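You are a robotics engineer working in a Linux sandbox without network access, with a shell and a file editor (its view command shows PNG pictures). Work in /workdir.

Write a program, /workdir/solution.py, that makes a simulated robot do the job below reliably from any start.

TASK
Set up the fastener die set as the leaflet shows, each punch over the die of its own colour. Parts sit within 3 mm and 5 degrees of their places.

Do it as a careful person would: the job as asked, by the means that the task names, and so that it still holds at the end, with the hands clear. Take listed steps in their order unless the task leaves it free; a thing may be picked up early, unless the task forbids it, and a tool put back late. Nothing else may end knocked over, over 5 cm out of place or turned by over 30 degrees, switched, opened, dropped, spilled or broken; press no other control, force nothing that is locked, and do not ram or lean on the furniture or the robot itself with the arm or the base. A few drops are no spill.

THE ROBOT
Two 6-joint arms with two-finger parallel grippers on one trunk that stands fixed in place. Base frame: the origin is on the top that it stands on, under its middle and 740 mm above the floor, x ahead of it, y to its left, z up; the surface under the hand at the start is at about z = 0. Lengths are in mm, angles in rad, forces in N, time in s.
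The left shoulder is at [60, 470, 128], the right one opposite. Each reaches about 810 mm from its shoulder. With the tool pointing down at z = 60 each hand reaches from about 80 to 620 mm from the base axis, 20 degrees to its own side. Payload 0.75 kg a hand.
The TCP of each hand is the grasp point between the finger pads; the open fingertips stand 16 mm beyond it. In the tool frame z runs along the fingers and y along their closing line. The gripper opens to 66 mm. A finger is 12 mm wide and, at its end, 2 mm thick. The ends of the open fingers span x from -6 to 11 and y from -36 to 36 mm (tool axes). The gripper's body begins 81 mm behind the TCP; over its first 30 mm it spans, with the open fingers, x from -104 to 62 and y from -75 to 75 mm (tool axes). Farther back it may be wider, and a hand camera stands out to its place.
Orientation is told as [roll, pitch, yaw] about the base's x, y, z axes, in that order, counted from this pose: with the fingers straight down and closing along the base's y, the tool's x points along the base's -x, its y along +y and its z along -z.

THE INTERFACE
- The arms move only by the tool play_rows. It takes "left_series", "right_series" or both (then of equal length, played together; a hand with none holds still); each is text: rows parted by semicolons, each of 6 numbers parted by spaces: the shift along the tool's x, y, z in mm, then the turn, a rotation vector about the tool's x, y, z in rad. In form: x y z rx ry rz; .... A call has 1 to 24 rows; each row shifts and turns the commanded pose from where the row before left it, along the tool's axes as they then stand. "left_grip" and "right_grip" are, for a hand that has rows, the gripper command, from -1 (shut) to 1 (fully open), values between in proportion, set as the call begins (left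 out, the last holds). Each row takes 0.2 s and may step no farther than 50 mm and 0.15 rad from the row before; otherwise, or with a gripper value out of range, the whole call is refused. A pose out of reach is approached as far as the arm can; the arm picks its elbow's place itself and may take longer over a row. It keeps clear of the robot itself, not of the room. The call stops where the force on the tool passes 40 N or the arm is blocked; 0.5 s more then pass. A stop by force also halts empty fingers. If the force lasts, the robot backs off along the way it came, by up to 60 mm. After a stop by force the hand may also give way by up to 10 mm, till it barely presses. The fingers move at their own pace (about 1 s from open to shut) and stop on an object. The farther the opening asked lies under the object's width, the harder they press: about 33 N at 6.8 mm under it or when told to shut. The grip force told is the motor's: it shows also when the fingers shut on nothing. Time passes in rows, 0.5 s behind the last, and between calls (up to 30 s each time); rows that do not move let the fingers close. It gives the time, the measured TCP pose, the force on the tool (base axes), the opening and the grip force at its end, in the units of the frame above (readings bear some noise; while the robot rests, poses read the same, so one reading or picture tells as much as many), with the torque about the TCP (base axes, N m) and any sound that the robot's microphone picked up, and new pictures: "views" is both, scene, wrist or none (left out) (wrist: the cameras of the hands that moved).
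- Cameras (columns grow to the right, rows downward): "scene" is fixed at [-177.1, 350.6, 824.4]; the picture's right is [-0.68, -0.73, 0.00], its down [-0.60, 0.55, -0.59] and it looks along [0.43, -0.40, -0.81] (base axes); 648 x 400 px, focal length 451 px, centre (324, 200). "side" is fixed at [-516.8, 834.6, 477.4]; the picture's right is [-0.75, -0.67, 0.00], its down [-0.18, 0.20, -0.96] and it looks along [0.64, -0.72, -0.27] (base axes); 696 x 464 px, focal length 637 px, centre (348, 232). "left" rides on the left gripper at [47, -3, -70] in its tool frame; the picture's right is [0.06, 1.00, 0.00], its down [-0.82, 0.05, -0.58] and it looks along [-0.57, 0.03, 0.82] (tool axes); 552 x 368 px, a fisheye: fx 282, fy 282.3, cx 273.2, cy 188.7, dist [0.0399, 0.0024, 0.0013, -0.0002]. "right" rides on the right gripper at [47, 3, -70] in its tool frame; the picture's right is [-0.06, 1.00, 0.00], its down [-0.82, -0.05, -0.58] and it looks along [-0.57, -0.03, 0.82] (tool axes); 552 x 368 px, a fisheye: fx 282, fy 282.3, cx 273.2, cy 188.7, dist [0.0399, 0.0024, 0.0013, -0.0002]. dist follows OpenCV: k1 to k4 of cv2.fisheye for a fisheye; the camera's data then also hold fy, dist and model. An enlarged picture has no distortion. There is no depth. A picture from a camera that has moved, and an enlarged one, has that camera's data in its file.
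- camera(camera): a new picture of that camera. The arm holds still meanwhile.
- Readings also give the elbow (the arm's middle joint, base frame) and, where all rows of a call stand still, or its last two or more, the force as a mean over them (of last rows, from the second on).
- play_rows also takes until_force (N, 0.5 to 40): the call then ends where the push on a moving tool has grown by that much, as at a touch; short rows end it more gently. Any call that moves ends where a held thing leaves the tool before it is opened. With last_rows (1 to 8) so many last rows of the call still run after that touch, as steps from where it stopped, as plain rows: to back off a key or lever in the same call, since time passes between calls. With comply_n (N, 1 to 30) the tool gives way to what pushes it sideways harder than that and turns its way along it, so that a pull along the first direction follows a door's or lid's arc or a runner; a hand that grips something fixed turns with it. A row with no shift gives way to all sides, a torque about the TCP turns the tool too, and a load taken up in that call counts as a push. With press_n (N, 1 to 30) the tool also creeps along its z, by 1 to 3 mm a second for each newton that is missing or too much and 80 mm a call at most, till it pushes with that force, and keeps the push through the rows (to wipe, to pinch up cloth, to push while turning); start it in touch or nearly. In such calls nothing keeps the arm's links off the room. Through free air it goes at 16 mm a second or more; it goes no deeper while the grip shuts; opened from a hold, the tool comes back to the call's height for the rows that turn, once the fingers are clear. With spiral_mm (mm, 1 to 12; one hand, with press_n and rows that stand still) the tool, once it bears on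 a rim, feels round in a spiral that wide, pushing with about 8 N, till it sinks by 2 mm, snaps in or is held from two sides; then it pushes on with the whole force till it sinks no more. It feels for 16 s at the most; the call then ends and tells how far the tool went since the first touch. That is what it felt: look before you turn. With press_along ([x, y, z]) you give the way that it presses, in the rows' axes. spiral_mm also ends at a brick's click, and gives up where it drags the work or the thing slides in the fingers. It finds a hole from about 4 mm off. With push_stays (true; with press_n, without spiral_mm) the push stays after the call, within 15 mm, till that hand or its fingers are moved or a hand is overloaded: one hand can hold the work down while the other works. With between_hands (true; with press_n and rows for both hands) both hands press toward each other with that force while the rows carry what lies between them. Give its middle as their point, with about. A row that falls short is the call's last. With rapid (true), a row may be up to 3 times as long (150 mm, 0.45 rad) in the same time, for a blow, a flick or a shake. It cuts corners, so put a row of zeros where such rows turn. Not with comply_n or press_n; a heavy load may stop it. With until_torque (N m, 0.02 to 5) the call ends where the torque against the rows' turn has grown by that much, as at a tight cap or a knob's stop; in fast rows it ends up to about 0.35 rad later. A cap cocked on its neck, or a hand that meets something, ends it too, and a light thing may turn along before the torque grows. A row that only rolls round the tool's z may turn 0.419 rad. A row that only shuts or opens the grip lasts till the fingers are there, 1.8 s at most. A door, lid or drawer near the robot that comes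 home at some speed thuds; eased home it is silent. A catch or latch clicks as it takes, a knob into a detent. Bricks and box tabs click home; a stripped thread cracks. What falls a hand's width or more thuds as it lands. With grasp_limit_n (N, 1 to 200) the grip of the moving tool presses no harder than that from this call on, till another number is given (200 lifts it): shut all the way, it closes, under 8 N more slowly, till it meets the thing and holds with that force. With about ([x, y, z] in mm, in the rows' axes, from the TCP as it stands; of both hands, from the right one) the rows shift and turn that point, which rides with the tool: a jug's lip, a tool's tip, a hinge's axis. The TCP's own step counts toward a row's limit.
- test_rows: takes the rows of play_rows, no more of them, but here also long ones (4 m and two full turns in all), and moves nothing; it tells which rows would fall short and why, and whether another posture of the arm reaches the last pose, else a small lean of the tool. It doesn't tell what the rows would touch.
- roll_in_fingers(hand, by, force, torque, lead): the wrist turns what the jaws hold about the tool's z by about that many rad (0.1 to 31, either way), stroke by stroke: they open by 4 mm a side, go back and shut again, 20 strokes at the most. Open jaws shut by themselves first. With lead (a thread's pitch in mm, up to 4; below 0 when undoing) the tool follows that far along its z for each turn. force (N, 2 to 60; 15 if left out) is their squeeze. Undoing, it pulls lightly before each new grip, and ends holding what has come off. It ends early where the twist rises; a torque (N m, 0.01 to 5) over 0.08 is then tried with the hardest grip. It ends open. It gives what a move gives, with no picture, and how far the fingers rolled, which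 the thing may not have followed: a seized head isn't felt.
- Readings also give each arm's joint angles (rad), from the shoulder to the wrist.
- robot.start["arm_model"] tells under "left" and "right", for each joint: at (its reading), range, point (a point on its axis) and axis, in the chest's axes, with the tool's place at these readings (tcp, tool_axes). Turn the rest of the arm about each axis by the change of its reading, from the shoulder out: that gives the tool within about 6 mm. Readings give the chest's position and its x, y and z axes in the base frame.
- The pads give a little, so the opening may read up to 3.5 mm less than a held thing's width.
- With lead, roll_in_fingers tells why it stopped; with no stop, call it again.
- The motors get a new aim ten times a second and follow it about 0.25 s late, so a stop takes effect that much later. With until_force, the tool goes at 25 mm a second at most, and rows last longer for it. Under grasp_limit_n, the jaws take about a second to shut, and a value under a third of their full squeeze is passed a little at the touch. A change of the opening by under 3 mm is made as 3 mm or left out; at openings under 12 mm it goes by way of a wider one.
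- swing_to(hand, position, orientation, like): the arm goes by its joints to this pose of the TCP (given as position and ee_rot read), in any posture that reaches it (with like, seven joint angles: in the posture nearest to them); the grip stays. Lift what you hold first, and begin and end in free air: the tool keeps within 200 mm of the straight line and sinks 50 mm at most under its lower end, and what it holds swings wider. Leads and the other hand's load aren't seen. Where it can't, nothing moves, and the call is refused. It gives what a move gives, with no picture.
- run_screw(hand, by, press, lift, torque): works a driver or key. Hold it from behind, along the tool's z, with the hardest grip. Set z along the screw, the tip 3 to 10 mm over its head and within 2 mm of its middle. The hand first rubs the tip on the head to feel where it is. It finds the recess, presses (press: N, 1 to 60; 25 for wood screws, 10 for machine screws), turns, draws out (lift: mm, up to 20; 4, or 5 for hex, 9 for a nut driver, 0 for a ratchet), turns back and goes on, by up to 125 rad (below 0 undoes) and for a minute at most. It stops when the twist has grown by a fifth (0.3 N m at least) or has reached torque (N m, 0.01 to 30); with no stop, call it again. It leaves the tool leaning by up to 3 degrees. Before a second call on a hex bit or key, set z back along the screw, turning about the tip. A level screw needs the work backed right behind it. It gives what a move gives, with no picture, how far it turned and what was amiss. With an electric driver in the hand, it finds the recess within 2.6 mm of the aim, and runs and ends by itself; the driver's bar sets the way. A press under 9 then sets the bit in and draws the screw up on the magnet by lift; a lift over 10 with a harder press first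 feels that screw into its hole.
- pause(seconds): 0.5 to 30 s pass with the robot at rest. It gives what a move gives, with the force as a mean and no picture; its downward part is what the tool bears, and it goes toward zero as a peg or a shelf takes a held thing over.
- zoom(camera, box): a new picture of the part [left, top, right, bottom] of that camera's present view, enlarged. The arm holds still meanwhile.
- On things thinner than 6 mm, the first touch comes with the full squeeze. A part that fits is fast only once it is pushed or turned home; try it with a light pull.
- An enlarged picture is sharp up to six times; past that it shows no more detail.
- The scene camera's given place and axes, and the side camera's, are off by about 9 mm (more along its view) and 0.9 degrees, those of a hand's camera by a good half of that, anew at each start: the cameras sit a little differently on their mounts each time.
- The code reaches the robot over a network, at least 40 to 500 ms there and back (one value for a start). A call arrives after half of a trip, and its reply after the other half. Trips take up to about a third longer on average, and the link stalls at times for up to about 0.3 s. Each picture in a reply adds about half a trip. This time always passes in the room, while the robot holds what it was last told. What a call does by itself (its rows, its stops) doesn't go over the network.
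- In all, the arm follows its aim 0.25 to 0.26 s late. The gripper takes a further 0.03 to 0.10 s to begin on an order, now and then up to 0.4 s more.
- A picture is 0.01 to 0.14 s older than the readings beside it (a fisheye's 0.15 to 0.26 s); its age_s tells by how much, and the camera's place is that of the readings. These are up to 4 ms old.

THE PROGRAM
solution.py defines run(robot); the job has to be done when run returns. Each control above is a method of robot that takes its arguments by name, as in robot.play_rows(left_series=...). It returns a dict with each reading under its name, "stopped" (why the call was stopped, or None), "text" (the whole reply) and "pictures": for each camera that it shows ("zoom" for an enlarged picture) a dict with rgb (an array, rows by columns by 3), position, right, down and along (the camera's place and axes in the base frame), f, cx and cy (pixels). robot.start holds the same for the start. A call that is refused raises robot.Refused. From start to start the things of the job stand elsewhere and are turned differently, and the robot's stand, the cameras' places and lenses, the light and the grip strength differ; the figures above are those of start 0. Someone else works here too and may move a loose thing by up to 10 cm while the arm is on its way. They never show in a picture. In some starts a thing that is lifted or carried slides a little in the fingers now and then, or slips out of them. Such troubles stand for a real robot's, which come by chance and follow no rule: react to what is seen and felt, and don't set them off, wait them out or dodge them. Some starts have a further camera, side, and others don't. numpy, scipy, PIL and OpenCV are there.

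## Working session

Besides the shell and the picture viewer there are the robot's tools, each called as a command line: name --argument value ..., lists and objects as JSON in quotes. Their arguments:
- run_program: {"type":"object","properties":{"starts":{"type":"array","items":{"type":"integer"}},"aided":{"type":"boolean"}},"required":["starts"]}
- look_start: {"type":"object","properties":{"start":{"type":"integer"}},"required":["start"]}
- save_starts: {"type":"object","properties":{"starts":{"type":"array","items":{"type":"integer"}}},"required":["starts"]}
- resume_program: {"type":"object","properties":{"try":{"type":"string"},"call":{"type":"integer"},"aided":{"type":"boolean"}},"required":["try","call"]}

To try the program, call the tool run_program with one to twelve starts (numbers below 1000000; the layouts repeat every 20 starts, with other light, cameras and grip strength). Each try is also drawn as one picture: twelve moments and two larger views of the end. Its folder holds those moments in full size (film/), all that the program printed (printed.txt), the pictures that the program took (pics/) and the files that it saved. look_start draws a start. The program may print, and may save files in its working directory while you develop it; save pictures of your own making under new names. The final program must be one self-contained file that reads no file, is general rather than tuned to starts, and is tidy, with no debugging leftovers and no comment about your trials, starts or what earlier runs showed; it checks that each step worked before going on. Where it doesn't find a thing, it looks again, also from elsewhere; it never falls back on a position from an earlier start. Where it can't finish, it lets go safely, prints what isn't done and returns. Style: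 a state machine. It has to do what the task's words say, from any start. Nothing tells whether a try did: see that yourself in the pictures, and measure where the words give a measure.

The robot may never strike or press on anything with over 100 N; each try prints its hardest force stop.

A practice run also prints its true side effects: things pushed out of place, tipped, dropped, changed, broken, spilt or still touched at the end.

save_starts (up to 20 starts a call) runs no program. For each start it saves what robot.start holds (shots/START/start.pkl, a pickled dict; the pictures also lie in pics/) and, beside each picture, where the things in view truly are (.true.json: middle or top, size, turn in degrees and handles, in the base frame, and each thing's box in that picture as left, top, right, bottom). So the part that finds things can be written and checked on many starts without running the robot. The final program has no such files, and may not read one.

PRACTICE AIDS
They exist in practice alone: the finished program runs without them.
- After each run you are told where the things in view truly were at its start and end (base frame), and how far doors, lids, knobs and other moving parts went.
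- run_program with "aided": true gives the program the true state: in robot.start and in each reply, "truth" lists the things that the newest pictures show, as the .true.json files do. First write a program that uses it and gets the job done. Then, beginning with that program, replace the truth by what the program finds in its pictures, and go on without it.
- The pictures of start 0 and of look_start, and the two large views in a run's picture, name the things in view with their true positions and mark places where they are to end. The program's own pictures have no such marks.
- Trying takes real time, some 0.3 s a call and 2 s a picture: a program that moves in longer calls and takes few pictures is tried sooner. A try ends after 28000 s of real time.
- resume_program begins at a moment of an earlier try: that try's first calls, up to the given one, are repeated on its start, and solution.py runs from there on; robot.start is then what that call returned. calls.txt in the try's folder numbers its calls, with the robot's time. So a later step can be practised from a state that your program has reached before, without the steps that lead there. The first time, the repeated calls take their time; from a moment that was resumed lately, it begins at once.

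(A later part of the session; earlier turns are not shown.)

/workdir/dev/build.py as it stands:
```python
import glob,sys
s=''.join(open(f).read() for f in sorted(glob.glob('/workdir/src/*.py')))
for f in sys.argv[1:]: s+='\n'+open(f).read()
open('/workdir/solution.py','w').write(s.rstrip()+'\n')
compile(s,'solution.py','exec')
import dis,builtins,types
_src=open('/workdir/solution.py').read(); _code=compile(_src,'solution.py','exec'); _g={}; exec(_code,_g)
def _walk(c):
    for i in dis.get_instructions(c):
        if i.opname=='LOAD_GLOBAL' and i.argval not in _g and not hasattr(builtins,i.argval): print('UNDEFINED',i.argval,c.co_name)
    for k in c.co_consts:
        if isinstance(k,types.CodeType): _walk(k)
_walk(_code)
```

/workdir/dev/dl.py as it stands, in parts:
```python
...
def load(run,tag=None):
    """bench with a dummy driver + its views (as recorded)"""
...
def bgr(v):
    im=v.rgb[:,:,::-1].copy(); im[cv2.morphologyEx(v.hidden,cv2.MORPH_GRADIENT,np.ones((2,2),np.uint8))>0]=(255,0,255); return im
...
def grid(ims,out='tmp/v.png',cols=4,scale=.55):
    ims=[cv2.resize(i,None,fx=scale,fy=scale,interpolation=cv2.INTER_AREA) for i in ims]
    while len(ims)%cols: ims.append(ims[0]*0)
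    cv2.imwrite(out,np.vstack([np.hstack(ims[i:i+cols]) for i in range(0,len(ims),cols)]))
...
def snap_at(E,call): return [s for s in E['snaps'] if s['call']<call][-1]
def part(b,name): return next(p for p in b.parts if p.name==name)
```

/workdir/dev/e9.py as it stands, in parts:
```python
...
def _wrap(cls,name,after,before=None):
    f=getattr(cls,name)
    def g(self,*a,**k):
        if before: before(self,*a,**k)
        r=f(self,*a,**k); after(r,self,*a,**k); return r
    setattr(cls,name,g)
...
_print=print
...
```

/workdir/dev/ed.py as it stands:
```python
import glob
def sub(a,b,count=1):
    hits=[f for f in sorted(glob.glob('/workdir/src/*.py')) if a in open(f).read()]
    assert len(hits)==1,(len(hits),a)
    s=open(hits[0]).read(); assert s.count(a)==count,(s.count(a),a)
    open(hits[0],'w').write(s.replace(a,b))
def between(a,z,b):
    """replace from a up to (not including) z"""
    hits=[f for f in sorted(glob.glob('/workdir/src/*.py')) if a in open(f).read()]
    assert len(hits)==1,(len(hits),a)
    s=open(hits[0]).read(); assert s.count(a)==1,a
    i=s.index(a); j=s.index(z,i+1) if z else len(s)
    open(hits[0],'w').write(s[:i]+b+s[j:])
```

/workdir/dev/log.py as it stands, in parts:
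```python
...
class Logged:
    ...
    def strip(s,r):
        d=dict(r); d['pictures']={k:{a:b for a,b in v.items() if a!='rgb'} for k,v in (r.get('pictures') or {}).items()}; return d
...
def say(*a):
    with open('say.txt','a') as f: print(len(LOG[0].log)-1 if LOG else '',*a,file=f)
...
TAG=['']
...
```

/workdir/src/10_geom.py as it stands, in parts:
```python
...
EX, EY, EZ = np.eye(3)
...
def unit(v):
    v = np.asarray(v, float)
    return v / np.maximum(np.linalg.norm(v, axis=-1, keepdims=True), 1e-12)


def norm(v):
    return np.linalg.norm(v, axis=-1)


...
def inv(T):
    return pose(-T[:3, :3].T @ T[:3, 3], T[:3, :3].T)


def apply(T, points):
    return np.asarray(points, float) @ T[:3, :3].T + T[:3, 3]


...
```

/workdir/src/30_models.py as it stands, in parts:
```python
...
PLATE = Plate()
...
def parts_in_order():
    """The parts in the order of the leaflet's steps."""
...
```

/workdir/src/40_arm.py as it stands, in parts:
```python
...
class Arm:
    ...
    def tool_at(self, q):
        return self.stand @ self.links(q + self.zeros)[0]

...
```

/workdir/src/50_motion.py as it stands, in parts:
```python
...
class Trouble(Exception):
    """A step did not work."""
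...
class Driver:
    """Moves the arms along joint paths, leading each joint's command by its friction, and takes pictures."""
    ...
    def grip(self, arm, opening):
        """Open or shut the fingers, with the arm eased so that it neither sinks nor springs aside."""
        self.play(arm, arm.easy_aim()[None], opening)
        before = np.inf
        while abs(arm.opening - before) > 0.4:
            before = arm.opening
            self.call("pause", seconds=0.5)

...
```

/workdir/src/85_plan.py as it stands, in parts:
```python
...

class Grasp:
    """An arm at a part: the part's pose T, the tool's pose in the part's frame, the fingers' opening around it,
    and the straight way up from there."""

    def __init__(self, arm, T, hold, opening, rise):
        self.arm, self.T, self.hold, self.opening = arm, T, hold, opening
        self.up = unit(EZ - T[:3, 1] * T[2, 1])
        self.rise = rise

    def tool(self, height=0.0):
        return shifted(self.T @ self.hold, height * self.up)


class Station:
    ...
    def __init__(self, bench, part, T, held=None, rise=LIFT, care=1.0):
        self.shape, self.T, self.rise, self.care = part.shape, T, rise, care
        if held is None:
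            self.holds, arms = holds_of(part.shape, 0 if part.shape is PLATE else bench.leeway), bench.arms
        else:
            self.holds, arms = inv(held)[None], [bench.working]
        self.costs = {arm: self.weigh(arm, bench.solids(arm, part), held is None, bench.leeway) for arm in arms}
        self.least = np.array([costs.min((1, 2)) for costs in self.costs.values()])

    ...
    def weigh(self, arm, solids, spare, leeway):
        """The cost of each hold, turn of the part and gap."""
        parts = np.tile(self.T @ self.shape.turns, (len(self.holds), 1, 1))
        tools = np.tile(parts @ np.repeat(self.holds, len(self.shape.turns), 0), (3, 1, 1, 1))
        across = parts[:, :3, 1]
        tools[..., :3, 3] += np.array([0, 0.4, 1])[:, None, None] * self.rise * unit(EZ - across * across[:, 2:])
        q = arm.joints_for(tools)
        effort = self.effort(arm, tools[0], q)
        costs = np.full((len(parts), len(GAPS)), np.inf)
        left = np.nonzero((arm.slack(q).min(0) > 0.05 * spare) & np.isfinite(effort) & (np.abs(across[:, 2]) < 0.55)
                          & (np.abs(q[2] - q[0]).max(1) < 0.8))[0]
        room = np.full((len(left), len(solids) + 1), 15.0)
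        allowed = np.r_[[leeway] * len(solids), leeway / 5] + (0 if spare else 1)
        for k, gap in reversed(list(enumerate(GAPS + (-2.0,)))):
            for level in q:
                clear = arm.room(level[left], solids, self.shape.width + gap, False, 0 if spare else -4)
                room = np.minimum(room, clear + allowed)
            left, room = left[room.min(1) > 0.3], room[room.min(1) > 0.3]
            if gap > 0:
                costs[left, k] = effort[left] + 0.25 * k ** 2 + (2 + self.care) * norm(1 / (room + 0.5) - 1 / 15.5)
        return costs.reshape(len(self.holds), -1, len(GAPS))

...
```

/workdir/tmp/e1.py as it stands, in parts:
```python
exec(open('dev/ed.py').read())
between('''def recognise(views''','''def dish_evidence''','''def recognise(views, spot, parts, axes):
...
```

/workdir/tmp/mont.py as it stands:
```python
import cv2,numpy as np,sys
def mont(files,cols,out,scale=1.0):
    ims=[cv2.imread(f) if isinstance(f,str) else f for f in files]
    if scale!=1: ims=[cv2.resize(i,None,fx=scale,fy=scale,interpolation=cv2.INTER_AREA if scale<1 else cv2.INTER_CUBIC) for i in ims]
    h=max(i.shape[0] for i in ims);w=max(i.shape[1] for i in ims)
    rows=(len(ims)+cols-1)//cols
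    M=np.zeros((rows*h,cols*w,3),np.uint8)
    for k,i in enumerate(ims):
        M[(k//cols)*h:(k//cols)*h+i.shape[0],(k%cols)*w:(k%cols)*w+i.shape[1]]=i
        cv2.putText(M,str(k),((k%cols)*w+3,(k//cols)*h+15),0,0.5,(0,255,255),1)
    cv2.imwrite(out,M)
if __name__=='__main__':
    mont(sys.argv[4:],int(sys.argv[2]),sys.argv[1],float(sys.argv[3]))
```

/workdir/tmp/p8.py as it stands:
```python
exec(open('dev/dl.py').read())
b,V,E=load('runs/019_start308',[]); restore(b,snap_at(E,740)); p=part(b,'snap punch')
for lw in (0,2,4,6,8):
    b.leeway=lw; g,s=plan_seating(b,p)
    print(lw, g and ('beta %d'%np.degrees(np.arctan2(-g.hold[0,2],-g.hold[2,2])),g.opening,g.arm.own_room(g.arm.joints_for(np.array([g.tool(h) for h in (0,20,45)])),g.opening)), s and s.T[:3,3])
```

```bash
cd /workdir && python - <<'E'
exec(open('dev/ed.py').read())
sub('''class Grasp:
''','''def way_up(arm, T):
    """The direction in which the hand leaves a part at T: up between the fingers, and off the arm's foot if that is near."""
    outward, across = (T[..., :3, 3] - arm.shoulder) * [1, 1, 0], T[..., :3, 1]
    way = EZ + 0.5 * unit(outward) * (norm(outward) < 140)[..., None]
    return unit(way - across * (across * way).sum(-1, keepdims=True))


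class Grasp:
''')
sub('''        self.up = unit(EZ - T[:3, 1] * T[2, 1])
        self.rise = rise
''','''        self.up, self.rise = way_up(arm, T), rise
''')
sub('''        across = parts[:, :3, 1]
''','')
sub("self.rise * unit(EZ - across * across[:, 2:])","self.rise * way_up(arm, parts)")
sub("(np.abs(across[:, 2]) < 0.55)","(np.abs(parts[:, 2, 1]) < 0.55)")
E
python tmp/p8.py; python dev/build.py dev/log.py dev/e9.py
```

```text
0 None None
2 None None
4 None None
6 ('beta 40', 35.0, array([ 1.71,  7.48, 18.45])) None
8 ('beta 40', 35.0, array([ 3.64,  9.  , 19.97])) None
```

run_program --starts '[328,309,310,314,316]' --aided true

```text
start 328: the program ran to its end; ended at 2020 s after 1227 calls; force stops 0; side effects: none; picture: runs/020_start328/film.png
truly, at the start (base frame, mm): snap die middle [34.0, 100.0, 12.0], turned 111.0 degrees; snap punch middle [53.0, -350.0, 19.0], turned -123.0 degrees; eyelet die middle [284.0, 34.0, 12.0], turned 146.0 degrees; eyelet punch middle [110.0, 23.0, 31.0], turned 100.0 degrees; rivet die middle [163.0, 244.0, 12.0], turned -13.0 degrees; rivet punch middle [181.0, -4.0, 19.0], turned -22.0 degrees; die spring middle [163.0, 168.0, 20.0], turned -33.0 degrees; die spring middle [-47.0, 163.0, 20.0], turned 10.0 degrees; punch plate middle [69.0, -119.0, 18.0], turned -19.0 degrees; punch holder middle [200.0, -240.0, 17.0], turned -90.0 degrees; leaflet middle [434.0, -83.0, 133.0], turned -96.0 degrees; plate rest middle [100.0, -270.0, 6.0], turned -90.0 degrees
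truly, at the end (base frame, mm): snap die middle [110.0, 24.0, 24.0], turned -86.0 degrees; snap punch middle [110.0, 24.0, 72.0], turned -45.0 degrees; eyelet die middle [110.0, -10.0, 24.0], turned 153.0 degrees; eyelet punch middle [110.0, -10.0, 72.0], turned 100.0 degrees; rivet die middle [110.0, -44.0, 24.0], turned -43.0 degrees; rivet punch middle [110.0, -44.0, 72.0], turned -22.0 degrees; die spring middle [110.0, -78.0, 42.0], turned -161.0 degrees; die spring middle [110.0, 58.0, 42.0], turned 51.0 degrees; punch plate middle [110.0, -10.0, 69.0], turned 90.0 degrees; punch holder middle [200.0, -240.0, 17.0], turned -90.0 degrees; plate rest middle [100.0, -270.0, 6.0], turned -90.0 degrees
GRASP: the left arm was stopped: stopped in row 6 (left hand): the held thing left the tool; the commanded pose is now the measured one
No way was found to bring the punch plate to its seat.
No way was found to bring the snap punch to its seat.
No way was found to bring the snap punch to its seat.
No way was found to bring the snap punch to its seat.
INSERT: the snap punch did not slide into its seat
INSERT: the snap punch did not slide into its seat
INSERT: the snap punch did not slide into its seat
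INSERT: the snap punch did not slide into its seat
The die set is set up.

start 309: the program ran to its end; ended at 1024 s after 601 calls; force stops 0; side effects: none; picture: runs/020_start309/film.png
truly, at the start (base frame, mm): snap die middle [466.0, -65.0, 12.0], turned -154.0 degrees; snap punch middle [310.0, -180.0, 19.0], turned 45.0 degrees; eyelet die middle [378.0, -16.0, 12.0], turned 161.0 degrees; eyelet punch middle [369.0, 57.0, 19.0], turned 27.0 degrees; rivet die middle [437.0, 36.0, 12.0], turned -93.0 degrees; rivet punch middle [447.0, -119.0, 19.0], turned -24.0 degrees; die spring middle [428.0, 148.0, 20.0], turned -159.0 degrees; die spring middle [227.0, 96.0, 20.0], turned 150.0 degrees; punch plate middle [237.0, -305.0, 14.0], turned -39.0 degrees; punch holder middle [400.0, -290.0, 17.0], turned -90.0 degrees; plate rest middle [290.0, -318.0, 6.0], turned -84.0 degrees; leaflet middle [623.0, -45.0, 133.0], turned -93.0 degrees
truly, at the end (base frame, mm): snap die middle [310.0, -26.0, 24.0], turned -108.0 degrees; snap punch middle [310.0, -26.0, 72.0], turned 31.0 degrees; eyelet die middle [310.0, -60.0, 24.0], turned -157.0 degrees; eyelet punch middle [310.0, -60.0, 72.0], turned 50.0 degrees; rivet die middle [310.0, -94.0, 24.0], turned 145.0 degrees; rivet punch middle [311.0, -94.0, 72.0], turned 14.0 degrees; die spring middle [310.0, -129.0, 42.0], turned -99.0 degrees; die spring middle [310.0, 8.0, 42.0], turned 151.0 degrees; punch plate middle [310.0, -60.0, 69.0], turned -90.0 degrees; plate rest middle [290.0, -318.0, 6.0], turned -84.0 degrees; punch holder middle [400.0, -290.0, 17.0], turned -90.0 degrees
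APPROACH: the punch plate is not where it was
The die set is set up.

start 310: the program ran to its end; ended at 974 s after 535 calls; force stops 0; side effects: none; picture: runs/020_start310/film.png
truly, at the start (base frame, mm): snap die middle [232.0, -10.0, 12.0], turned -69.0 degrees; snap punch middle [523.0, -259.0, 19.0], turned 28.0 degrees; eyelet die middle [285.0, -126.0, 12.0], turned 99.0 degrees; eyelet punch middle [238.0, -98.0, 19.0], turned -53.0 degrees; rivet die middle [340.0, -176.0, 12.0], turned 27.0 degrees; rivet punch middle [189.0, -66.0, 19.0], turned 67.0 degrees; die spring middle [86.0, 47.0, 20.0], turned -173.0 degrees; die spring middle [12.0, 202.0, 20.0], turned -153.0 degrees; punch plate middle [290.0, -455.0, 10.0], turned 105.0 degrees; plate rest middle [288.0, -393.0, 6.0], turned -24.0 degrees; punch holder middle [417.0, -276.0, 17.0], turned -45.0 degrees
truly, at the end (base frame, mm): snap die middle [167.0, -152.0, 24.0], turned -6.0 degrees; snap punch middle [167.0, -152.0, 72.0], turned 132.0 degrees; eyelet die middle [191.0, -177.0, 24.0], turned 71.0 degrees; eyelet punch middle [191.0, -177.0, 72.0], turned 20.0 degrees; rivet die middle [215.0, -201.0, 24.0], turned -62.0 degrees; rivet punch middle [215.0, -201.0, 72.0], turned 109.0 degrees; die spring middle [239.0, -225.0, 42.0], turned -71.0 degrees; die spring middle [143.0, -129.0, 42.0], turned -11.0 degrees; punch plate middle [191.0, -177.0, 69.0], turned -45.0 degrees; plate rest middle [288.0, -393.0, 6.0], turned -24.0 degrees; punch holder middle [417.0, -276.0, 17.0], turned -45.0 degrees
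The die set is set up.

start 314: the program ran to its end; ended at 1051 s after 593 calls; force stops 0; side effects: none; picture: runs/020_start314/film.png
truly, at the start (base frame, mm): snap die middle [297.0, -111.0, 12.0], turned -49.0 degrees; snap punch middle [523.0, -306.0, 19.0], turned -62.0 degrees; eyelet die middle [206.0, -31.0, 12.0], turned -17.0 degrees; eyelet punch middle [212.0, -341.0, 19.0], turned 10.0 degrees; rivet die middle [335.0, -198.0, 12.0], turned 41.0 degrees; rivet punch middle [447.0, -423.0, 19.0], turned 132.0 degrees; die spring middle [80.0, 140.0, 20.0], turned -139.0 degrees; die spring middle [-127.0, 93.0, 20.0], turned 75.0 degrees; punch plate middle [297.0, -402.0, 16.0], turned 59.0 degrees; plate rest middle [341.0, -395.0, 6.0], turned -36.0 degrees; punch holder middle [417.0, -276.0, 17.0], turned -45.0 degrees; leaflet middle [673.0, 305.0, 133.0], turned 135.0 degrees; leaflet middle [367.0, 118.0, 133.0], turned -46.0 degrees; reel cheek middle [693.0, 608.0, 9.0], turned 135.0 degrees
truly, at the end (base frame, mm): snap die middle [167.0, -153.0, 24.0], turned 33.0 degrees; snap punch middle [167.0, -152.0, 72.0], turned 58.0 degrees; eyelet die middle [191.0, -176.0, 24.0], turned -110.0 degrees; eyelet punch middle [191.0, -176.0, 72.0], turned 103.0 degrees; rivet die middle [215.0, -201.0, 24.0], turned -47.0 degrees; rivet punch middle [215.0, -200.0, 72.0], turned -106.0 degrees; die spring middle [143.0, -129.0, 42.0], turned 114.0 degrees; die spring middle [240.0, -225.0, 42.0], turned -172.0 degrees; punch plate middle [191.0, -176.0, 69.0], turned 135.0 degrees; plate rest middle [341.0, -395.0, 6.0], turned -36.0 degrees; punch holder middle [417.0, -276.0, 17.0], turned -45.0 degrees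; leaflet middle [367.0, 118.0, 133.0], turned -46.0 degrees
The die set is set up.

start 316: the program ran to its end; ended at 1086 s after 593 calls; force stops 0; side effects: none; picture: runs/020_start316/film.png
truly, at the start (base frame, mm): snap die middle [207.0, 240.0, 12.0], turned -91.0 degrees; snap punch middle [404.0, -4.0, 19.0], turned 154.0 degrees; eyelet die middle [399.0, -80.0, 12.0], turned 138.0 degrees; eyelet punch middle [398.0, -181.0, 19.0], turned 113.0 degrees; rivet die middle [399.0, 75.0, 12.0], turned 120.0 degrees; rivet punch middle [456.0, -131.0, 19.0], turned 115.0 degrees; die spring middle [147.0, 271.0, 20.0], turned 164.0 degrees; die spring middle [150.0, 11.0, 20.0], turned 128.0 degrees; punch plate middle [116.0, -243.0, 13.0], turned -153.0 degrees; plate rest middle [231.0, -234.0, 6.0], turned -52.0 degrees; punch holder middle [400.0, -290.0, 17.0], turned -90.0 degrees; leaflet middle [616.0, -26.0, 133.0], turned -97.0 degrees
truly, at the end (base frame, mm): snap die middle [310.0, -26.0, 24.0], turned 61.0 degrees; snap punch middle [310.0, -26.0, 72.0], turned -169.0 degrees; eyelet die middle [310.0, -60.0, 24.0], turned 156.0 degrees; eyelet punch middle [310.0, -60.0, 72.0], turned 165.0 degrees; rivet die middle [310.0, -94.0, 24.0], turned -63.0 degrees; rivet punch middle [310.0, -94.0, 72.0], turned 155.0 degrees; die spring middle [310.0, 8.0, 42.0], turned -33.0 degrees; die spring middle [310.0, -128.0, 42.0], turned 99.0 degrees; punch plate middle [310.0, -60.0, 69.0], turned -90.0 degrees; punch holder middle [400.0, -290.0, 17.0], turned -90.0 degrees; plate rest middle [231.0, -235.0, 6.0], turned -52.0 degrees
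The die set is set up.
```

```bash
cd /workdir; awk '/plan snap punch/{f=1} f' runs/020_start328/say.txt | grep -v 'finish\|recog\|FIND_PARTS\|SURVEY' | cut -c1-110 | head -100
```

```text
964   plan snap punch right beta 40 open 35.0 stop None
964 == APPROACH snap punch t=1572 cpu=156
968   sight snap punch v321 sup 0.82 seen 0.00 [ 0.8 -0.2 -0.2  0.   0.  -0. ]
968 == GRASP snap punch t=1581 cpu=157
969   straight z=54.4 [ 1.3  0.6  0.2  0.2 -0.1 -0. ] F [-2.   1.4  3.5]
969   settle [ 1.3  0.6  0.2  0.2 -0.1 -0. ] F [-2.   1.4  3.5]
970   straight z=33.0 [ 0.3  0.9  0.5 -0.  -0.2  0. ] F [0.2 1.3 2.4]
970   settle [ 0.3  0.9  0.5 -0.  -0.2  0. ] F [0.2 1.3 2.4]
972   grip 0 17.6
973   straight z=73.7 [-0.8 -0.8  0.5  0.   0.1  0.2] F [ 1.4  0.1 -5.1]
973 == CARRY snap punch t=1591 cpu=157
975   sight snap punch v322 sup 0.86 seen 0.00 [ 0.  -0.3 -0.3 -0.2  0.5 -0. ]
980   sight snap punch v323 sup 0.89 seen 0.00 [-0.2 -0.1  0.1  0.3  0.1 -0. ]
980 == INSERT snap punch t=1603 cpu=157
981   straight z=118.1 [ 1.8 -0.8 -2.1 -0.3 -0.2 -0. ] F [-0.4  0.8  3.5]
983   seat v324 [ 0.5 -0.5 -0.1  0.3 -0.1 -0.1]
984   sight snap punch v325 sup 0.90 seen 0.00 [ 0.1  0.  -0.1 -0.  -0.   0. ]
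992   settle [ 0.2 -0.3  0.9  0.   0.  -0.3] F [ 3.4  6.8 -2. ]
993   straight z=104.6 [-1.1 -0.3  3.5  0.5 -0.  -0.1] F [2.1 1.6 4.3]
994   straight z=104.6 [-0.9 -1.2  3.1  0.4  0.2 -0.2] F [-3.2 -5.5  0.5]
995   straight z=104.6 [-1.  -1.7  2.8  0.4  0.2 -0.3] F [-2.  -6.2  0.5]
996   straight z=104.6 [-0.8 -1.9  2.5  0.3  0.3 -0.3] F [-2.  -8.3 -1. ]
997   straight z=90.6 [-0.3 -0.2  1.1  0.3 -0.1 -0.2] F [1.2 0.7 2.6]
998   straight z=85.6 [ 0.4  0.4  4.4  0.8 -0.2 -0.1] F [-0.4 -0.8  3.4]
999   straight z=85.6 [ 0.4  0.6  4.5  0.7 -0.1 -0.2] F [-1.2 -6.2  1.6]
1000   straight z=85.6 [ 0.6  0.9  4.5  0.5  0.1 -0.5] F [-0.4 -2.9  2.5]
1001   straight z=85.6 [ 0.2  1.1  4.5  0.7 -0.  -0.1] F [-2.3 -5.9  0.4]
1001 !! INSERT: the snap punch did not slide into its seat
1001 == RECOVER snap punch t=1636 cpu=158
1004   straight z=150.0 [ 1.2 -2.  -2.3 -0.3  0.  -0.5] F [ 0.3  0.3 -5.4]
1004 == CARRY snap punch t=1641 cpu=158
1006   sight snap punch v326 sup 0.91 seen 0.00 [ 0.  -0.1  0.  -0.4  0.3  0. ]
1010   sight snap punch v327 sup 0.89 seen 0.00 [-0.2  0.1  0.  -0.2  0.2 -0. ]
1010 == INSERT snap punch t=1647 cpu=158
1011   straight z=118.2 [-0.5 -0.2  0.5  0.1  0.1 -0. ] F [-0.7  1.   3.3]
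1013   seat v328 [ 0.4 -1.  -0.1  0.2 -0.1 -0.1]
1014   sight snap punch v329 sup 0.88 seen 0.00 [ 0.1  0.1 -0.1 -0.   0.1 -0. ]
1015   straight z=113.1 [ 0.6 -0.4  0.8  0.   0.   0.4] F [-0.6  2.6  2.4]
1022   settle [ 0.1 -0.6 -1.4 -0.2  0.2  0.1] F [ 3.   4.9 -3.1]
1023   straight z=104.6 [ 0.3 -0.1  1.6  0.3 -0.1 -0.1] F [0.7 2.5 2.4]
1024   straight z=90.6 [ 0.4  1.3  0.9  0.2 -0.   0.1] F [ 0.5 -0.7  3.2]
1025   straight z=85.6 [-0.   1.   4.4  0.6  0.4 -0.1] F [2.9 3.1 8.2]
1026   straight z=85.6 [-0.   1.8  4.4  0.7  0.6 -0.4] F [3.7 2.7 8.7]
1027   straight z=85.6 [ 0.   2.5  4.3  0.6  0.7 -0.7] F [3.8 5.2 6.7]
1028   straight z=85.6 [ 0.   3.   4.4  0.8  0.5 -0.5] F [2.4 3.5 5.8]
1028 !! INSERT: the snap punch did not slide into its seat
1028 == RECOVER snap punch t=1674 cpu=159
1031   straight z=150.0 [-0.5 -1.2 -1.9  0.   0.4 -0.2] F [ 0.2  0.2 -5.5]
1031 == CARRY snap punch t=1679 cpu=159
1033   sight snap punch v330 sup 0.92 seen 0.00 [-0.5 -0.2  0.3 -0.1 -0.1 -0. ]
1037   sight snap punch v331 sup 0.87 seen 0.00 [ 0.   0.3 -0.1  0.  -0.1 -0. ]
1037 == INSERT snap punch t=1685 cpu=159
1038   straight z=117.9 [-0.3  1.1  1.   0.  -0.1  0.1] F [ 0.6 -0.3  2.7]
1040   seat v332 [ 0.1 -0.3 -1.   0.1  0.2 -0. ]
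1041   sight snap punch v333 sup 0.86 seen 0.00 [ 0.1 -0.1 -0.1  0.2 -0.   0. ]
1042   straight z=112.0 [-0.9 -0.6 -0.2 -0.1 -0.1 -0.2] F [0.8 2.9 2.1]
1049   settle [ 1.7 -0.7  1.   0.1 -0.2  0. ] F [ -4.  -11.4  -1.8]
1050   straight z=103.5 [ 0.   0.2  3.4  0.4 -0.2  0.2] F [ 1.7 -0.3  6.3]
1051   straight z=103.5 [-0.1 -0.2 -1.6 -0.2 -0.  -0.2] F [-3.  -5.4 -0.1]
1052   straight z=89.5 [ 0.6  0.4  0.4  0.  -0.2 -0.2] F [0.2 1.5 3.6]
1053   straight z=84.5 [ 0.7  0.3  5.2  0.4  0.6 -0.4] F [2.7 3.5 9.4]
1054   straight z=84.5 [ 1.3  0.5  5.2  0.5  0.6 -0.4] F [ 5.4  3.2 11.5]
1055   straight z=84.5 [ 1.8  0.6  5.2  0.7  0.6 -0.3] F [ 3.   2.5 10.4]
1056   straight z=84.5 [ 2.3  0.7  5.2  0.4  0.5 -0.6] F [ -2.9 -10.1   5.3]
1059   straight z=84.5 [ 0.6  0.2  5.5  0.6 -0.  -0. ] F [5.2 8.5 2.5]
1060   straight z=84.5 [ 1.   0.4  5.4  0.6 -0.1  0.1] F [ 0.1 -2.9  7.2]
1061   straight z=84.5 [ 1.4  0.5  5.4  0.4 -0.  -0.1] F [-0.1 -7.6  8.8]
1062   straight z=84.5 [1.7 0.8 5.3 0.4 0.2 0.1] F [ 3.5  0.7 12.5]
1062 !! INSERT: the snap punch did not slide into its seat
1062 == RECOVER snap punch t=1739 cpu=160
1065   straight z=150.0 [-0.1  0.3  0.1  0.1  0.  -0. ] F [ 0.2 -0.4 -5.1]
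1065 == CARRY snap punch t=1745 cpu=160
1067   sight snap punch v334 sup 0.89 seen 0.00 [-0.1  0.2  0.3 -0.3 -0.6 -0. ]
1071   sight snap punch v335 sup 0.90 seen 0.00 [ 0.1 -0.5 -0.3 -0.   0.1  0. ]
1071 == INSERT snap punch t=1752 cpu=160
1072   straight z=117.6 [-1.1  0.2  0.6  0.1  0.3  0.1] F [1.6 1.5 3.4]
1074   seat v336 [ 0.6 -0.2 -0.2  0.1 -0.1 -0.1]
1075   sight snap punch v337 sup 0.91 seen 0.00 [ 0.   0.2 -0.3  0.1  0.1 -0. ]
1076   straight z=113.0 [ 0.2  0.3 -1.6 -0.2 -0.1 -0. ] F [-0.9 -1.9  2. ]
1083   settle [ 0.9  0.3  0.7  0.5 -0.1 -0.1] F [ 2.4  6.6 -3.4]
1084   straight z=104.5 [ 0.   0.9  2.4  0.2 -0.   0. ] F [-1.4 -4.3  5. ]
1085   straight z=90.5 [-0.5  0.6  1.   0.2  0.   0.3] F [1.4 0.  2.9]
1086   straight z=85.5 [-0.3  0.8  4.4  0.5  0.2  0.1] F [ 2.5 -0.5  7.6]
1087   straight z=85.5 [-0.5  1.4  4.4  0.5  0.4  0. ] F [-0.6 -3.8  6.1]
1088   straight z=85.5 [-0.7  2.   4.4  0.4  0.5 -0.2] F [1.6 0.8 6.9]
1089   straight z=85.5 [-0.8  2.6  4.3  0.7  0.5  0. ] F [1.1 1.8 8.6]
1092   straight z=85.5 [ 0.4  0.5  4.4  0.4  0.4 -0. ] F [ -3.6 -12.9   4.3]
1093   straight z=85.5 [ 0.9  0.8  4.3  0.3  0.6 -0.3] F [ 2.6 -3.6  9.5]
1094   straight z=85.5 [ 1.2  1.2  4.3  0.3  0.4 -0.1] F [ 2.8 -3.9  9.9]
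1095   straight z=85.5 [1.5 1.6 4.3 0.5 0.3 0.1] F [ 3.1 -1.   8. ]
1095 !! INSERT: the snap punch did not slide into its seat
1095 == RECOVER snap punch t=1805 cpu=161
1098   straight z=150.0 [ 0.3 -0.3  1.7  0.1  0.2 -0.3] F [-0.4  0.5 -5. ]
1098 == CARRY snap punch t=1810 cpu=161
1100   sight snap punch v338 sup 0.91 seen 0.00 [-0.4 -0.1  0.2 -0.2  0.1  0. ]
1106   sight snap punch v339 sup 0.92 seen 0.00 [-0.6 -0.1 -2.2 -0.1  0.5 -0. ]
1106 == SET_DOWN snap punch t=1832 cpu=166
1107   straight z=42.0 [-2.1  0.4  0.1  0.3  0.2  0. ] F [-0.2  0.5  2.4]
1109   settle [ 0.5  0.1 -0.2 -0.5 -0.3  0.3] F [-0.4  0.8  1.1]
1110   straight z=35.0 [-0.6 -0.   0.5 -0.1  0.2  0.1] F [0.  1.7 1.9]
```

```bash
cd /workdir && python - <<'E'
exec(open('dev/ed.py').read())
sub("held is None, bench.leeway) for arm in arms}","held is None, bench.leeway / care) for arm in arms}")
E
cat > dev/e12.py <<'E'
import os,re
_rng=np.random.default_rng(int(re.findall(r'\d+',os.getcwd())[-1]))
_plan={p.name:_rng.choice([.4,.65,.8,1.0]) for p in parts_in_order() if _rng.random()<(.7 if p.shape is PLATE else .4)}
_JOB=[None]
_wrap(Job,'carry',lambda *a:None,lambda job:_JOB.__setitem__(0,job))
_follow=Driver.follow
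def _f2(self,arm,way,opening=None,free=True):
    job=_JOB[0]
    if TAG[0]=='carry' and job.stop is None and job.part.name in _plan and arm is job.take.arm:
        f=_plan.pop(job.part.name); P=arm.tool_at(np.vstack([arm.q,way]))[:,:3,3]; s=np.cumsum(norm(np.diff(P,axis=0)))
        _follow(self,arm,way[:1+np.argmin(abs(s-f*s[-1]))],opening,free)
        self.grip(arm,job.part.shape.width+8); self.grip(arm,0)
        say('!! CHAOS',job.part.name,f,apply(inv(job.bench.base),arm.tool[:3,3]).round()); raise Trouble('x')
    return _follow(self,arm,way,opening,free)
Driver.follow=_f2
def print(*a,**k):
    if 'file' in k: _print(*a,**k)
    else: say('!!',*a)
E
python dev/build.py dev/log.py dev/e9.py dev/e12.py
```

```text
Traceback (most recent call last):
  File "/workdir/dev/build.py", line 7, in <module>
    _src=open('/workdir/solution.py').read(); _code=compile(_src,'solution.py','exec'); _g={}; exec(_code,_g)
                                                                                               ~~~~^^^^^^^^^^
  File "solution.py", line 2096, in <module>
    _rng=np.random.default_rng(int(re.findall(r'\d+',os.getcwd())[-1]))
                                   ~~~~~~~~~~~~~~~~~~~~~~~~~~~~~~^^^^
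IndexError: list index out of range
```

run_program --starts '[317,318,319,320]' --aided true

```text
start 317: the program ran to its end; ended at 2222 s after 1267 calls; force stops 0; side effects: none; picture: runs/021_start317/film.png
truly, at the start (base frame, mm): snap die middle [226.0, 45.0, 12.0], turned 49.0 degrees; snap punch middle [530.0, -317.0, 19.0], turned 28.0 degrees; eyelet die middle [96.0, -80.0, 12.0], turned 129.0 degrees; eyelet punch middle [325.0, -211.0, 19.0], turned 111.0 degrees; rivet die middle [88.0, 128.0, 12.0], turned 34.0 degrees; rivet punch middle [303.0, -81.0, 19.0], turned -104.0 degrees; die spring middle [305.0, -162.0, 20.0], turned 34.0 degrees; die spring middle [-2.0, 129.0, 20.0], turned -79.0 degrees; punch plate middle [350.0, -436.0, 18.0], turned 175.0 degrees; punch holder middle [417.0, -276.0, 17.0], turned -45.0 degrees; plate rest middle [287.0, -439.0, 6.0], turned -18.0 degrees; leaflet middle [493.0, -13.0, 133.0], turned -41.0 degrees
truly, at the end (base frame, mm): snap die middle [167.0, -153.0, 24.0], turned 108.0 degrees; snap punch middle [530.0, -317.0, 19.0], turned 28.0 degrees; eyelet die middle [191.0, -177.0, 24.0], turned -173.0 degrees; eyelet punch middle [325.0, -211.0, 19.0], turned 111.0 degrees; rivet die middle [215.0, -201.0, 24.0], turned -108.0 degrees; rivet punch middle [303.0, -81.0, 19.0], turned -104.0 degrees; die spring middle [305.0, -162.0, 20.0], turned 34.0 degrees; die spring middle [143.0, -128.0, 42.0], turned -152.0 degrees; punch plate middle [350.0, -436.0, 18.0], turned 175.0 degrees; plate rest middle [287.0, -439.0, 6.0], turned -18.0 degrees; punch holder middle [417.0, -276.0, 17.0], turned -45.0 degrees

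start 318: the program ran to its end; ended at 1116 s after 629 calls; force stops 0; side effects: none; picture: runs/021_start318/film.png
truly, at the start (base frame, mm): snap die middle [379.0, 127.0, 12.0], turned 87.0 degrees; snap punch middle [456.0, -20.0, 19.0], turned 57.0 degrees; eyelet die middle [257.0, 200.0, 12.0], turned -6.0 degrees; eyelet punch middle [485.0, -197.0, 19.0], turned -82.0 degrees; rivet die middle [490.0, -134.0, 12.0], turned 120.0 degrees; rivet punch middle [302.0, -207.0, 19.0], turned 121.0 degrees; die spring middle [472.0, 43.0, 20.0], turned 101.0 degrees; die spring middle [247.0, 151.0, 20.0], turned -67.0 degrees; punch plate middle [164.0, -216.0, 19.0], turned -71.0 degrees; plate rest middle [175.0, -192.0, 6.0], turned -53.0 degrees; punch holder middle [400.0, -290.0, 17.0], turned -90.0 degrees; leaflet middle [645.0, -39.0, 133.0], turned -89.0 degrees
truly, at the end (base frame, mm): snap die middle [310.0, -26.0, 24.0], turned -139.0 degrees; snap punch middle [310.0, -26.0, 72.0], turned 71.0 degrees; eyelet die middle [310.0, -60.0, 24.0], turned -138.0 degrees; eyelet punch middle [310.0, -59.0, 72.0], turned -36.0 degrees; rivet die middle [310.0, -94.0, 24.0], turned -8.0 degrees; rivet punch middle [310.0, -94.0, 72.0], turned 137.0 degrees; die spring middle [310.0, 8.0, 42.0], turned 173.0 degrees; die spring middle [310.0, -128.0, 42.0], turned 50.0 degrees; punch plate middle [310.0, -60.0, 69.0], turned -90.0 degrees; punch holder middle [400.0, -290.0, 17.0], turned -90.0 degrees; plate rest middle [175.0, -192.0, 6.0], turned -53.0 degrees

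start 319: the program ran to its end; ended at 3193 s after 1785 calls; force stops 0; side effects: none; picture: runs/021_start319/film.png
truly, at the start (base frame, mm): snap die middle [260.0, 36.0, 12.0], turned 154.0 degrees; snap punch middle [146.0, -293.0, 24.0], turned -56.0 degrees; eyelet die middle [302.0, 9.0, 12.0], turned -131.0 degrees; eyelet punch middle [177.0, -352.0, 19.0], turned 43.0 degrees; rivet die middle [27.0, -215.0, 12.0], turned 120.0 degrees; rivet punch middle [322.0, -191.0, 19.0], turned -168.0 degrees; die spring middle [290.0, 146.0, 20.0], turned -170.0 degrees; die spring middle [268.0, 205.0, 20.0], turned 26.0 degrees; punch plate middle [252.0, -127.0, 7.0], turned 90.0 degrees; leaflet middle [487.0, -67.0, 133.0], turned -86.0 degrees; punch holder middle [250.0, -340.0, 17.0], turned -90.0 degrees; plate rest middle [141.0, -308.0, 6.0], turned -90.0 degrees
truly, at the end (base frame, mm): snap die middle [160.0, -76.0, 24.0], turned -111.0 degrees; snap punch middle [160.0, -76.0, 72.0], turned -26.0 degrees; eyelet die middle [160.0, -110.0, 24.0], turned 53.0 degrees; eyelet punch middle [177.0, -352.0, 19.0], turned 43.0 degrees; rivet die middle [160.0, -144.0, 24.0], turned 161.0 degrees; rivet punch middle [322.0, -191.0, 19.0], turned -168.0 degrees; die spring middle [160.0, -178.0, 42.0], turned -52.0 degrees; die spring middle [160.0, -42.0, 42.0], turned -7.0 degrees; punch plate middle [160.0, -110.0, 69.0], turned -90.0 degrees; punch holder middle [250.0, -340.0, 17.0], turned -90.0 degrees; plate rest middle [141.0, -308.0, 6.0], turned -90.0 degrees

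start 320: the program ran to its end; ended at 1831 s after 996 calls; force stops 0; side effects: none; picture: runs/021_start320/film.png
truly, at the start (base frame, mm): snap die middle [342.0, 115.0, 12.0], turned -156.0 degrees; snap punch middle [165.0, -182.0, 19.0], turned -144.0 degrees; eyelet die middle [223.0, 204.0, 12.0], turned -29.0 degrees; eyelet punch middle [180.0, -82.0, 19.0], turned 115.0 degrees; rivet die middle [135.0, 195.0, 12.0], turned 144.0 degrees; rivet punch middle [302.0, -43.0, 19.0], turned -101.0 degrees; die spring middle [429.0, -23.0, 20.0], turned -78.0 degrees; die spring middle [375.0, 33.0, 20.0], turned -158.0 degrees; punch plate middle [290.0, -374.0, 7.0], turned 4.0 degrees; punch holder middle [350.0, -240.0, 17.0], turned -90.0 degrees; leaflet middle [579.0, -61.0, 133.0], turned -86.0 degrees; plate rest middle [250.0, -270.0, 6.0], turned -90.0 degrees
truly, at the end (base frame, mm): snap die middle [260.0, 24.0, 24.0], turned -23.0 degrees; snap punch middle [261.0, 24.0, 72.0], turned -148.0 degrees; eyelet die middle [260.0, -10.0, 24.0], turned 90.0 degrees; eyelet punch middle [260.0, -10.0, 72.0], turned -169.0 degrees; rivet die middle [260.0, -44.0, 24.0], turned 80.0 degrees; rivet punch middle [260.0, -45.0, 72.0], turned -65.0 degrees; die spring middle [260.0, -78.0, 42.0], turned 110.0 degrees; die spring middle [260.0, 58.0, 42.0], turned 24.0 degrees; punch plate middle [260.0, -10.0, 69.0], turned 90.0 degrees; plate rest middle [250.0, -270.0, 6.0], turned -90.0 degrees; punch holder middle [350.0, -240.0, 17.0], turned -90.0 degrees
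```

```bash
cd /workdir && sed -i "s/re.findall(r'\\\\d+',os.getcwd())/re.findall(r'\\\\d+','0'+os.getcwd())/" dev/e12.py; for r in runs/021_*; do echo $r; grep '!!' $r/say.txt | grep -v 'CARRY: x' | cut -c1-120 | head -24; done
```

```text
runs/021_start317
261 !! CHAOS eyelet die 0.4 [-102.    8.  164.]
305 !! No way was found to bring the eyelet die to its seat.
388 !! APPROACH: the eyelet die is not where it was
560 !! CHAOS left spring 1.0 [-69.   1. 156.]
1267 !! Not in place: left spring, right spring, punch plate, snap punch, eyelet punch, rivet punch.
runs/021_start318
349 !! CHAOS left spring 0.8 [-75.  52. 145.]
629 !! The die set is set up.
runs/021_start319
236 !! CHAOS snap die 1.0 [-37.   1.  77.]
456 !! CHAOS eyelet die 1.0 [-3.  1. 77.]
629 !! CHAOS rivet die 1.0 [37. -3. 74.]
751 !! No way was found to bring the rivet die to its seat.
947 !! CHAOS left spring 0.65 [-163.   78.  154.]
1061 !! INSERT: the right spring did not slide into its seat
1133 !! CHAOS punch plate 0.65 [  33. -130.  173.]
1222 !! CHAOS snap punch 1.0 [-39.   0. 141.]
1785 !! Not in place: snap punch, eyelet punch, rivet punch.
runs/021_start320
269 !! APPROACH: the eyelet die is not where it was
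365 !! CHAOS rivet die 0.8 [ 10.  -9. 147.]
496 !! CHAOS left spring 0.8 [-65.   9. 160.]
637 !! CHAOS right spring 0.4 [ 19. 111. 141.]
851 !! CHAOS rivet punch 0.8 [ 30.  23. 158.]
996 !! The die set is set up.
```

```bash
cd /workdir && for r in 317 319 320; do echo "# $r"; grep '!!\|found\|plan' runs/021_start$r/say.txt | grep -v 'CARRY: x' | cut -c1-62 | head -60 | paste - - ; done
```

```text
# 317
213   found snap die [218.  44.  12.] 0 eyelet die [ 88. -81. 	213   plan snap die right beta -5 open 36.0 stop None
242   plan eyelet die right beta 0 open 36.0 stop None	261 !! CHAOS eyelet die 0.4 [-102.    8.  164.]
305   found eyelet die [159. -54.  11.] 179 rivet die [ 80. 12	305 !! No way was found to bring the eyelet die to its seat.
353   found eyelet die [159. -56.  12.] 179 rivet die [ 80. 12	353   plan eyelet die left beta -135 open 36.0 stop [140.  90.
382   plan eyelet die left beta 45 open 36.0 stop [260. -30.  	388 !! APPROACH: the eyelet die is not where it was
436   found eyelet die [183. 143.  10.] 89 rivet die [ 80. 127	436   plan eyelet die left beta 45 open 30.0 stop [260. -30.  
468   plan eyelet die right beta 0 open 36.0 stop None	505   plan rivet die right beta -15 open 36.0 stop None
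538   plan left spring left beta -25 open 37.6 stop None	560 !! CHAOS left spring 1.0 [-69.   1. 156.]
688   found left spring MISSING right spring [ 298. -162.   20	881   found left spring MISSING right spring [ 298. -162.   20
1071   found left spring MISSING right spring [ 298. -162.   2	1264   found left spring MISSING right spring [ 298. -162.   2
1267 !! Not in place: left spring, right spring, punch plate, 	
# 319
210   found snap die [261.  34.  13.] 0 eyelet die [304.   7. 	210   plan snap die right beta -5 open 36.0 stop None
236 !! CHAOS snap die 1.0 [-37.   1.  77.]	350   found snap die [159. -74.  29.] 48 eyelet die [304.   7.
350   plan snap die right beta 65 open 36.0 stop [ -40. -110. 	373   plan snap die right beta 45 open 36.0 stop [ -40. -110. 
397   plan snap die right beta 0 open 36.0 stop None	432   plan eyelet die right beta -5 open 36.0 stop None
456 !! CHAOS eyelet die 1.0 [-3.  1. 77.]	549   found eyelet die [ 158. -110.   28.] 53 rivet die [  28.
549   plan eyelet die right beta 45 open 26.0 stop [ -40. -110	578   plan eyelet die right beta 0 open 36.0 stop None
611   plan rivet die right beta 0 open 36.0 stop None	629 !! CHAOS rivet die 1.0 [37. -3. 74.]
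725   found rivet die [ 158. -148.   28.] 64 left spring [268.	725   plan punch plate right beta 0 open 58.0 stop [-120. -110
751 !! No way was found to bring the rivet die to its seat.	833   found rivet die [ 158. -148.   29.] 64 left spring [268.
833   plan rivet die right beta 75 open 36.0 stop [ 340. -110.	865   plan rivet die right beta 45 open 36.0 stop [ 340. -110.
889   plan rivet die right beta 0 open 36.0 stop None	928   plan left spring left beta -5 open 37.6 stop None
947 !! CHAOS left spring 0.65 [-163.   78.  154.]	991   found left spring [213.  75.  13.] 89 right spring [291.
991   plan left spring left beta 55 open 37.6 stop None	1027   plan right spring right beta 45 open 37.6 stop None
1061 !! INSERT: the right spring did not slide into its seat	1115   plan punch plate right beta 0 open 58.0 stop None
1133 !! CHAOS punch plate 0.65 [  33. -130.  173.]	1173   found punch plate [  43. -136.    7.] 0 snap punch [ 14
1173   plan punch plate right beta 0 open 58.0 stop None	1203   plan snap punch right beta 0 open 35.0 stop None
1222 !! CHAOS snap punch 1.0 [-39.   0. 141.]	1279   found snap punch MISSING eyelet punch [ 178. -354.   19
1452   found snap punch MISSING eyelet punch [ 178. -354.   19	1625   found snap punch MISSING eyelet punch [ 178. -355.   18
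1783   found snap punch MISSING eyelet punch [ 178. -354.   19	1785 !! Not in place: snap punch, eyelet punch, rivet punch.
# 320
226   found snap die [343. 116.  12.] 0 eyelet die [224. 205. 	226   plan snap die left beta 0 open 36.0 stop None
263   plan eyelet die left beta 0 open 36.0 stop None	269 !! APPROACH: the eyelet die is not where it was
309   found eyelet die [185. 279.  11.] 0 rivet die [136. 196.	309   plan eyelet die left beta 0 open 36.0 stop None
345   plan rivet die left beta -9 open 36.0 stop None	365 !! CHAOS rivet die 0.8 [ 10.  -9. 147.]
420   found rivet die [85. 12. 10.] 90 left spring [376.  34. 	420   plan rivet die right beta 45 open 36.0 stop [360. -70.  
448   plan rivet die right beta 0 open 36.0 stop None	477   plan left spring left beta -9 open 37.6 stop None
496 !! CHAOS left spring 0.8 [-65.   9. 160.]	545   found left spring [439.  27.  11.] 88 right spring [430.
545   plan left spring left beta 80 open 31.6 stop [160.  90. 	576   plan left spring left beta 55 open 37.6 stop None
610   plan right spring right beta -19 open 37.6 stop None	637 !! CHAOS right spring 0.4 [ 19. 111. 141.]
686   found right spring [461.  90.  11.] 90 punch plate [ 290	686   plan right spring left beta 50 open 27.6 stop None
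736   plan punch plate right beta 0 open 58.0 stop None	775   plan snap punch right beta -9 open 35.0 stop None
806   plan eyelet punch right beta 0 open 35.0 stop None	834   plan rivet punch right beta 5 open 35.0 stop None
851 !! CHAOS rivet punch 0.8 [ 30.  23. 158.]	904   found rivet punch [379. -42.   8.] 78 ['punch holder', '
904   plan rivet punch right beta 80 open 35.0 stop [360. -70.	928   plan rivet punch right beta 50 open 35.0 stop [360. -70.
951   plan rivet punch right beta 0 open 35.0 stop None	996 !! The die set is set up.
```

```bash
cd /workdir && python - <<'E'
import re,glob,collections
for f in sorted(glob.glob('runs/019_*/say.txt')+glob.glob('runs/02[01]_*/say.txt')):
    up=[];an=[]
    for l in open(f):
        m=re.search(r'recog .*\] (\d+) \(([\d.]+), (.*)\)',l)
        if m and float(m.group(2))>0:
            s=m.group(2)[1:]+('' if m.group(3)=='None' else ''.join(w[0] for w in m.group(3).strip("'").split()))
            if m.group(1)=='2':
                if float(m.group(2))<.76: up.append(s)
            else: an.append(s)
    print(f[5:17],'U',*sorted(up)[::-1][:10],'| A',*sorted(an)[::-1][:14])
E
python - <<'E'
exec(open('/workdir/dev/dl.py').read())
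ims=[]
for r in (317,319,320):
    run='/workdir/runs/021_start%d'%r; V,E=pickle.load(open(run+'/views.pkl','rb'))
    ids=[i for i,m in enumerate(V) if m['tag']=='release' and 'die' in snap_at(E,m['call'])['part']]
    last={snap_at(E,V[i]['call'])['part']:i for i in ids}
    ims+=[bgr(v) for v in load(run,list(last.values()))[1]]
grid(ims,'/workdir/tmp/v.png',9,.25)
E
```

```text
019_start301 U | A
019_start304 U | A
019_start305 U | A .69sd
019_start307 U .75rp | A
019_start308 U .75sp .75sp .75sp .74sp .74sp .71sp | A
020_start309 U .71sp | A
020_start310 U | A
020_start314 U | A
020_start316 U | A
020_start328 U .75sp .75sp .75rp .75ep .74rp .73sp | A
021_start317 U .75ed .48 | A .78ed
021_start318 U .73rd | A
021_start319 U .75rp .73rp | A .81sd .7rd .78ed .74rd .65ls
021_start320 U | A .79rd .68rs .62rp .56ls
```

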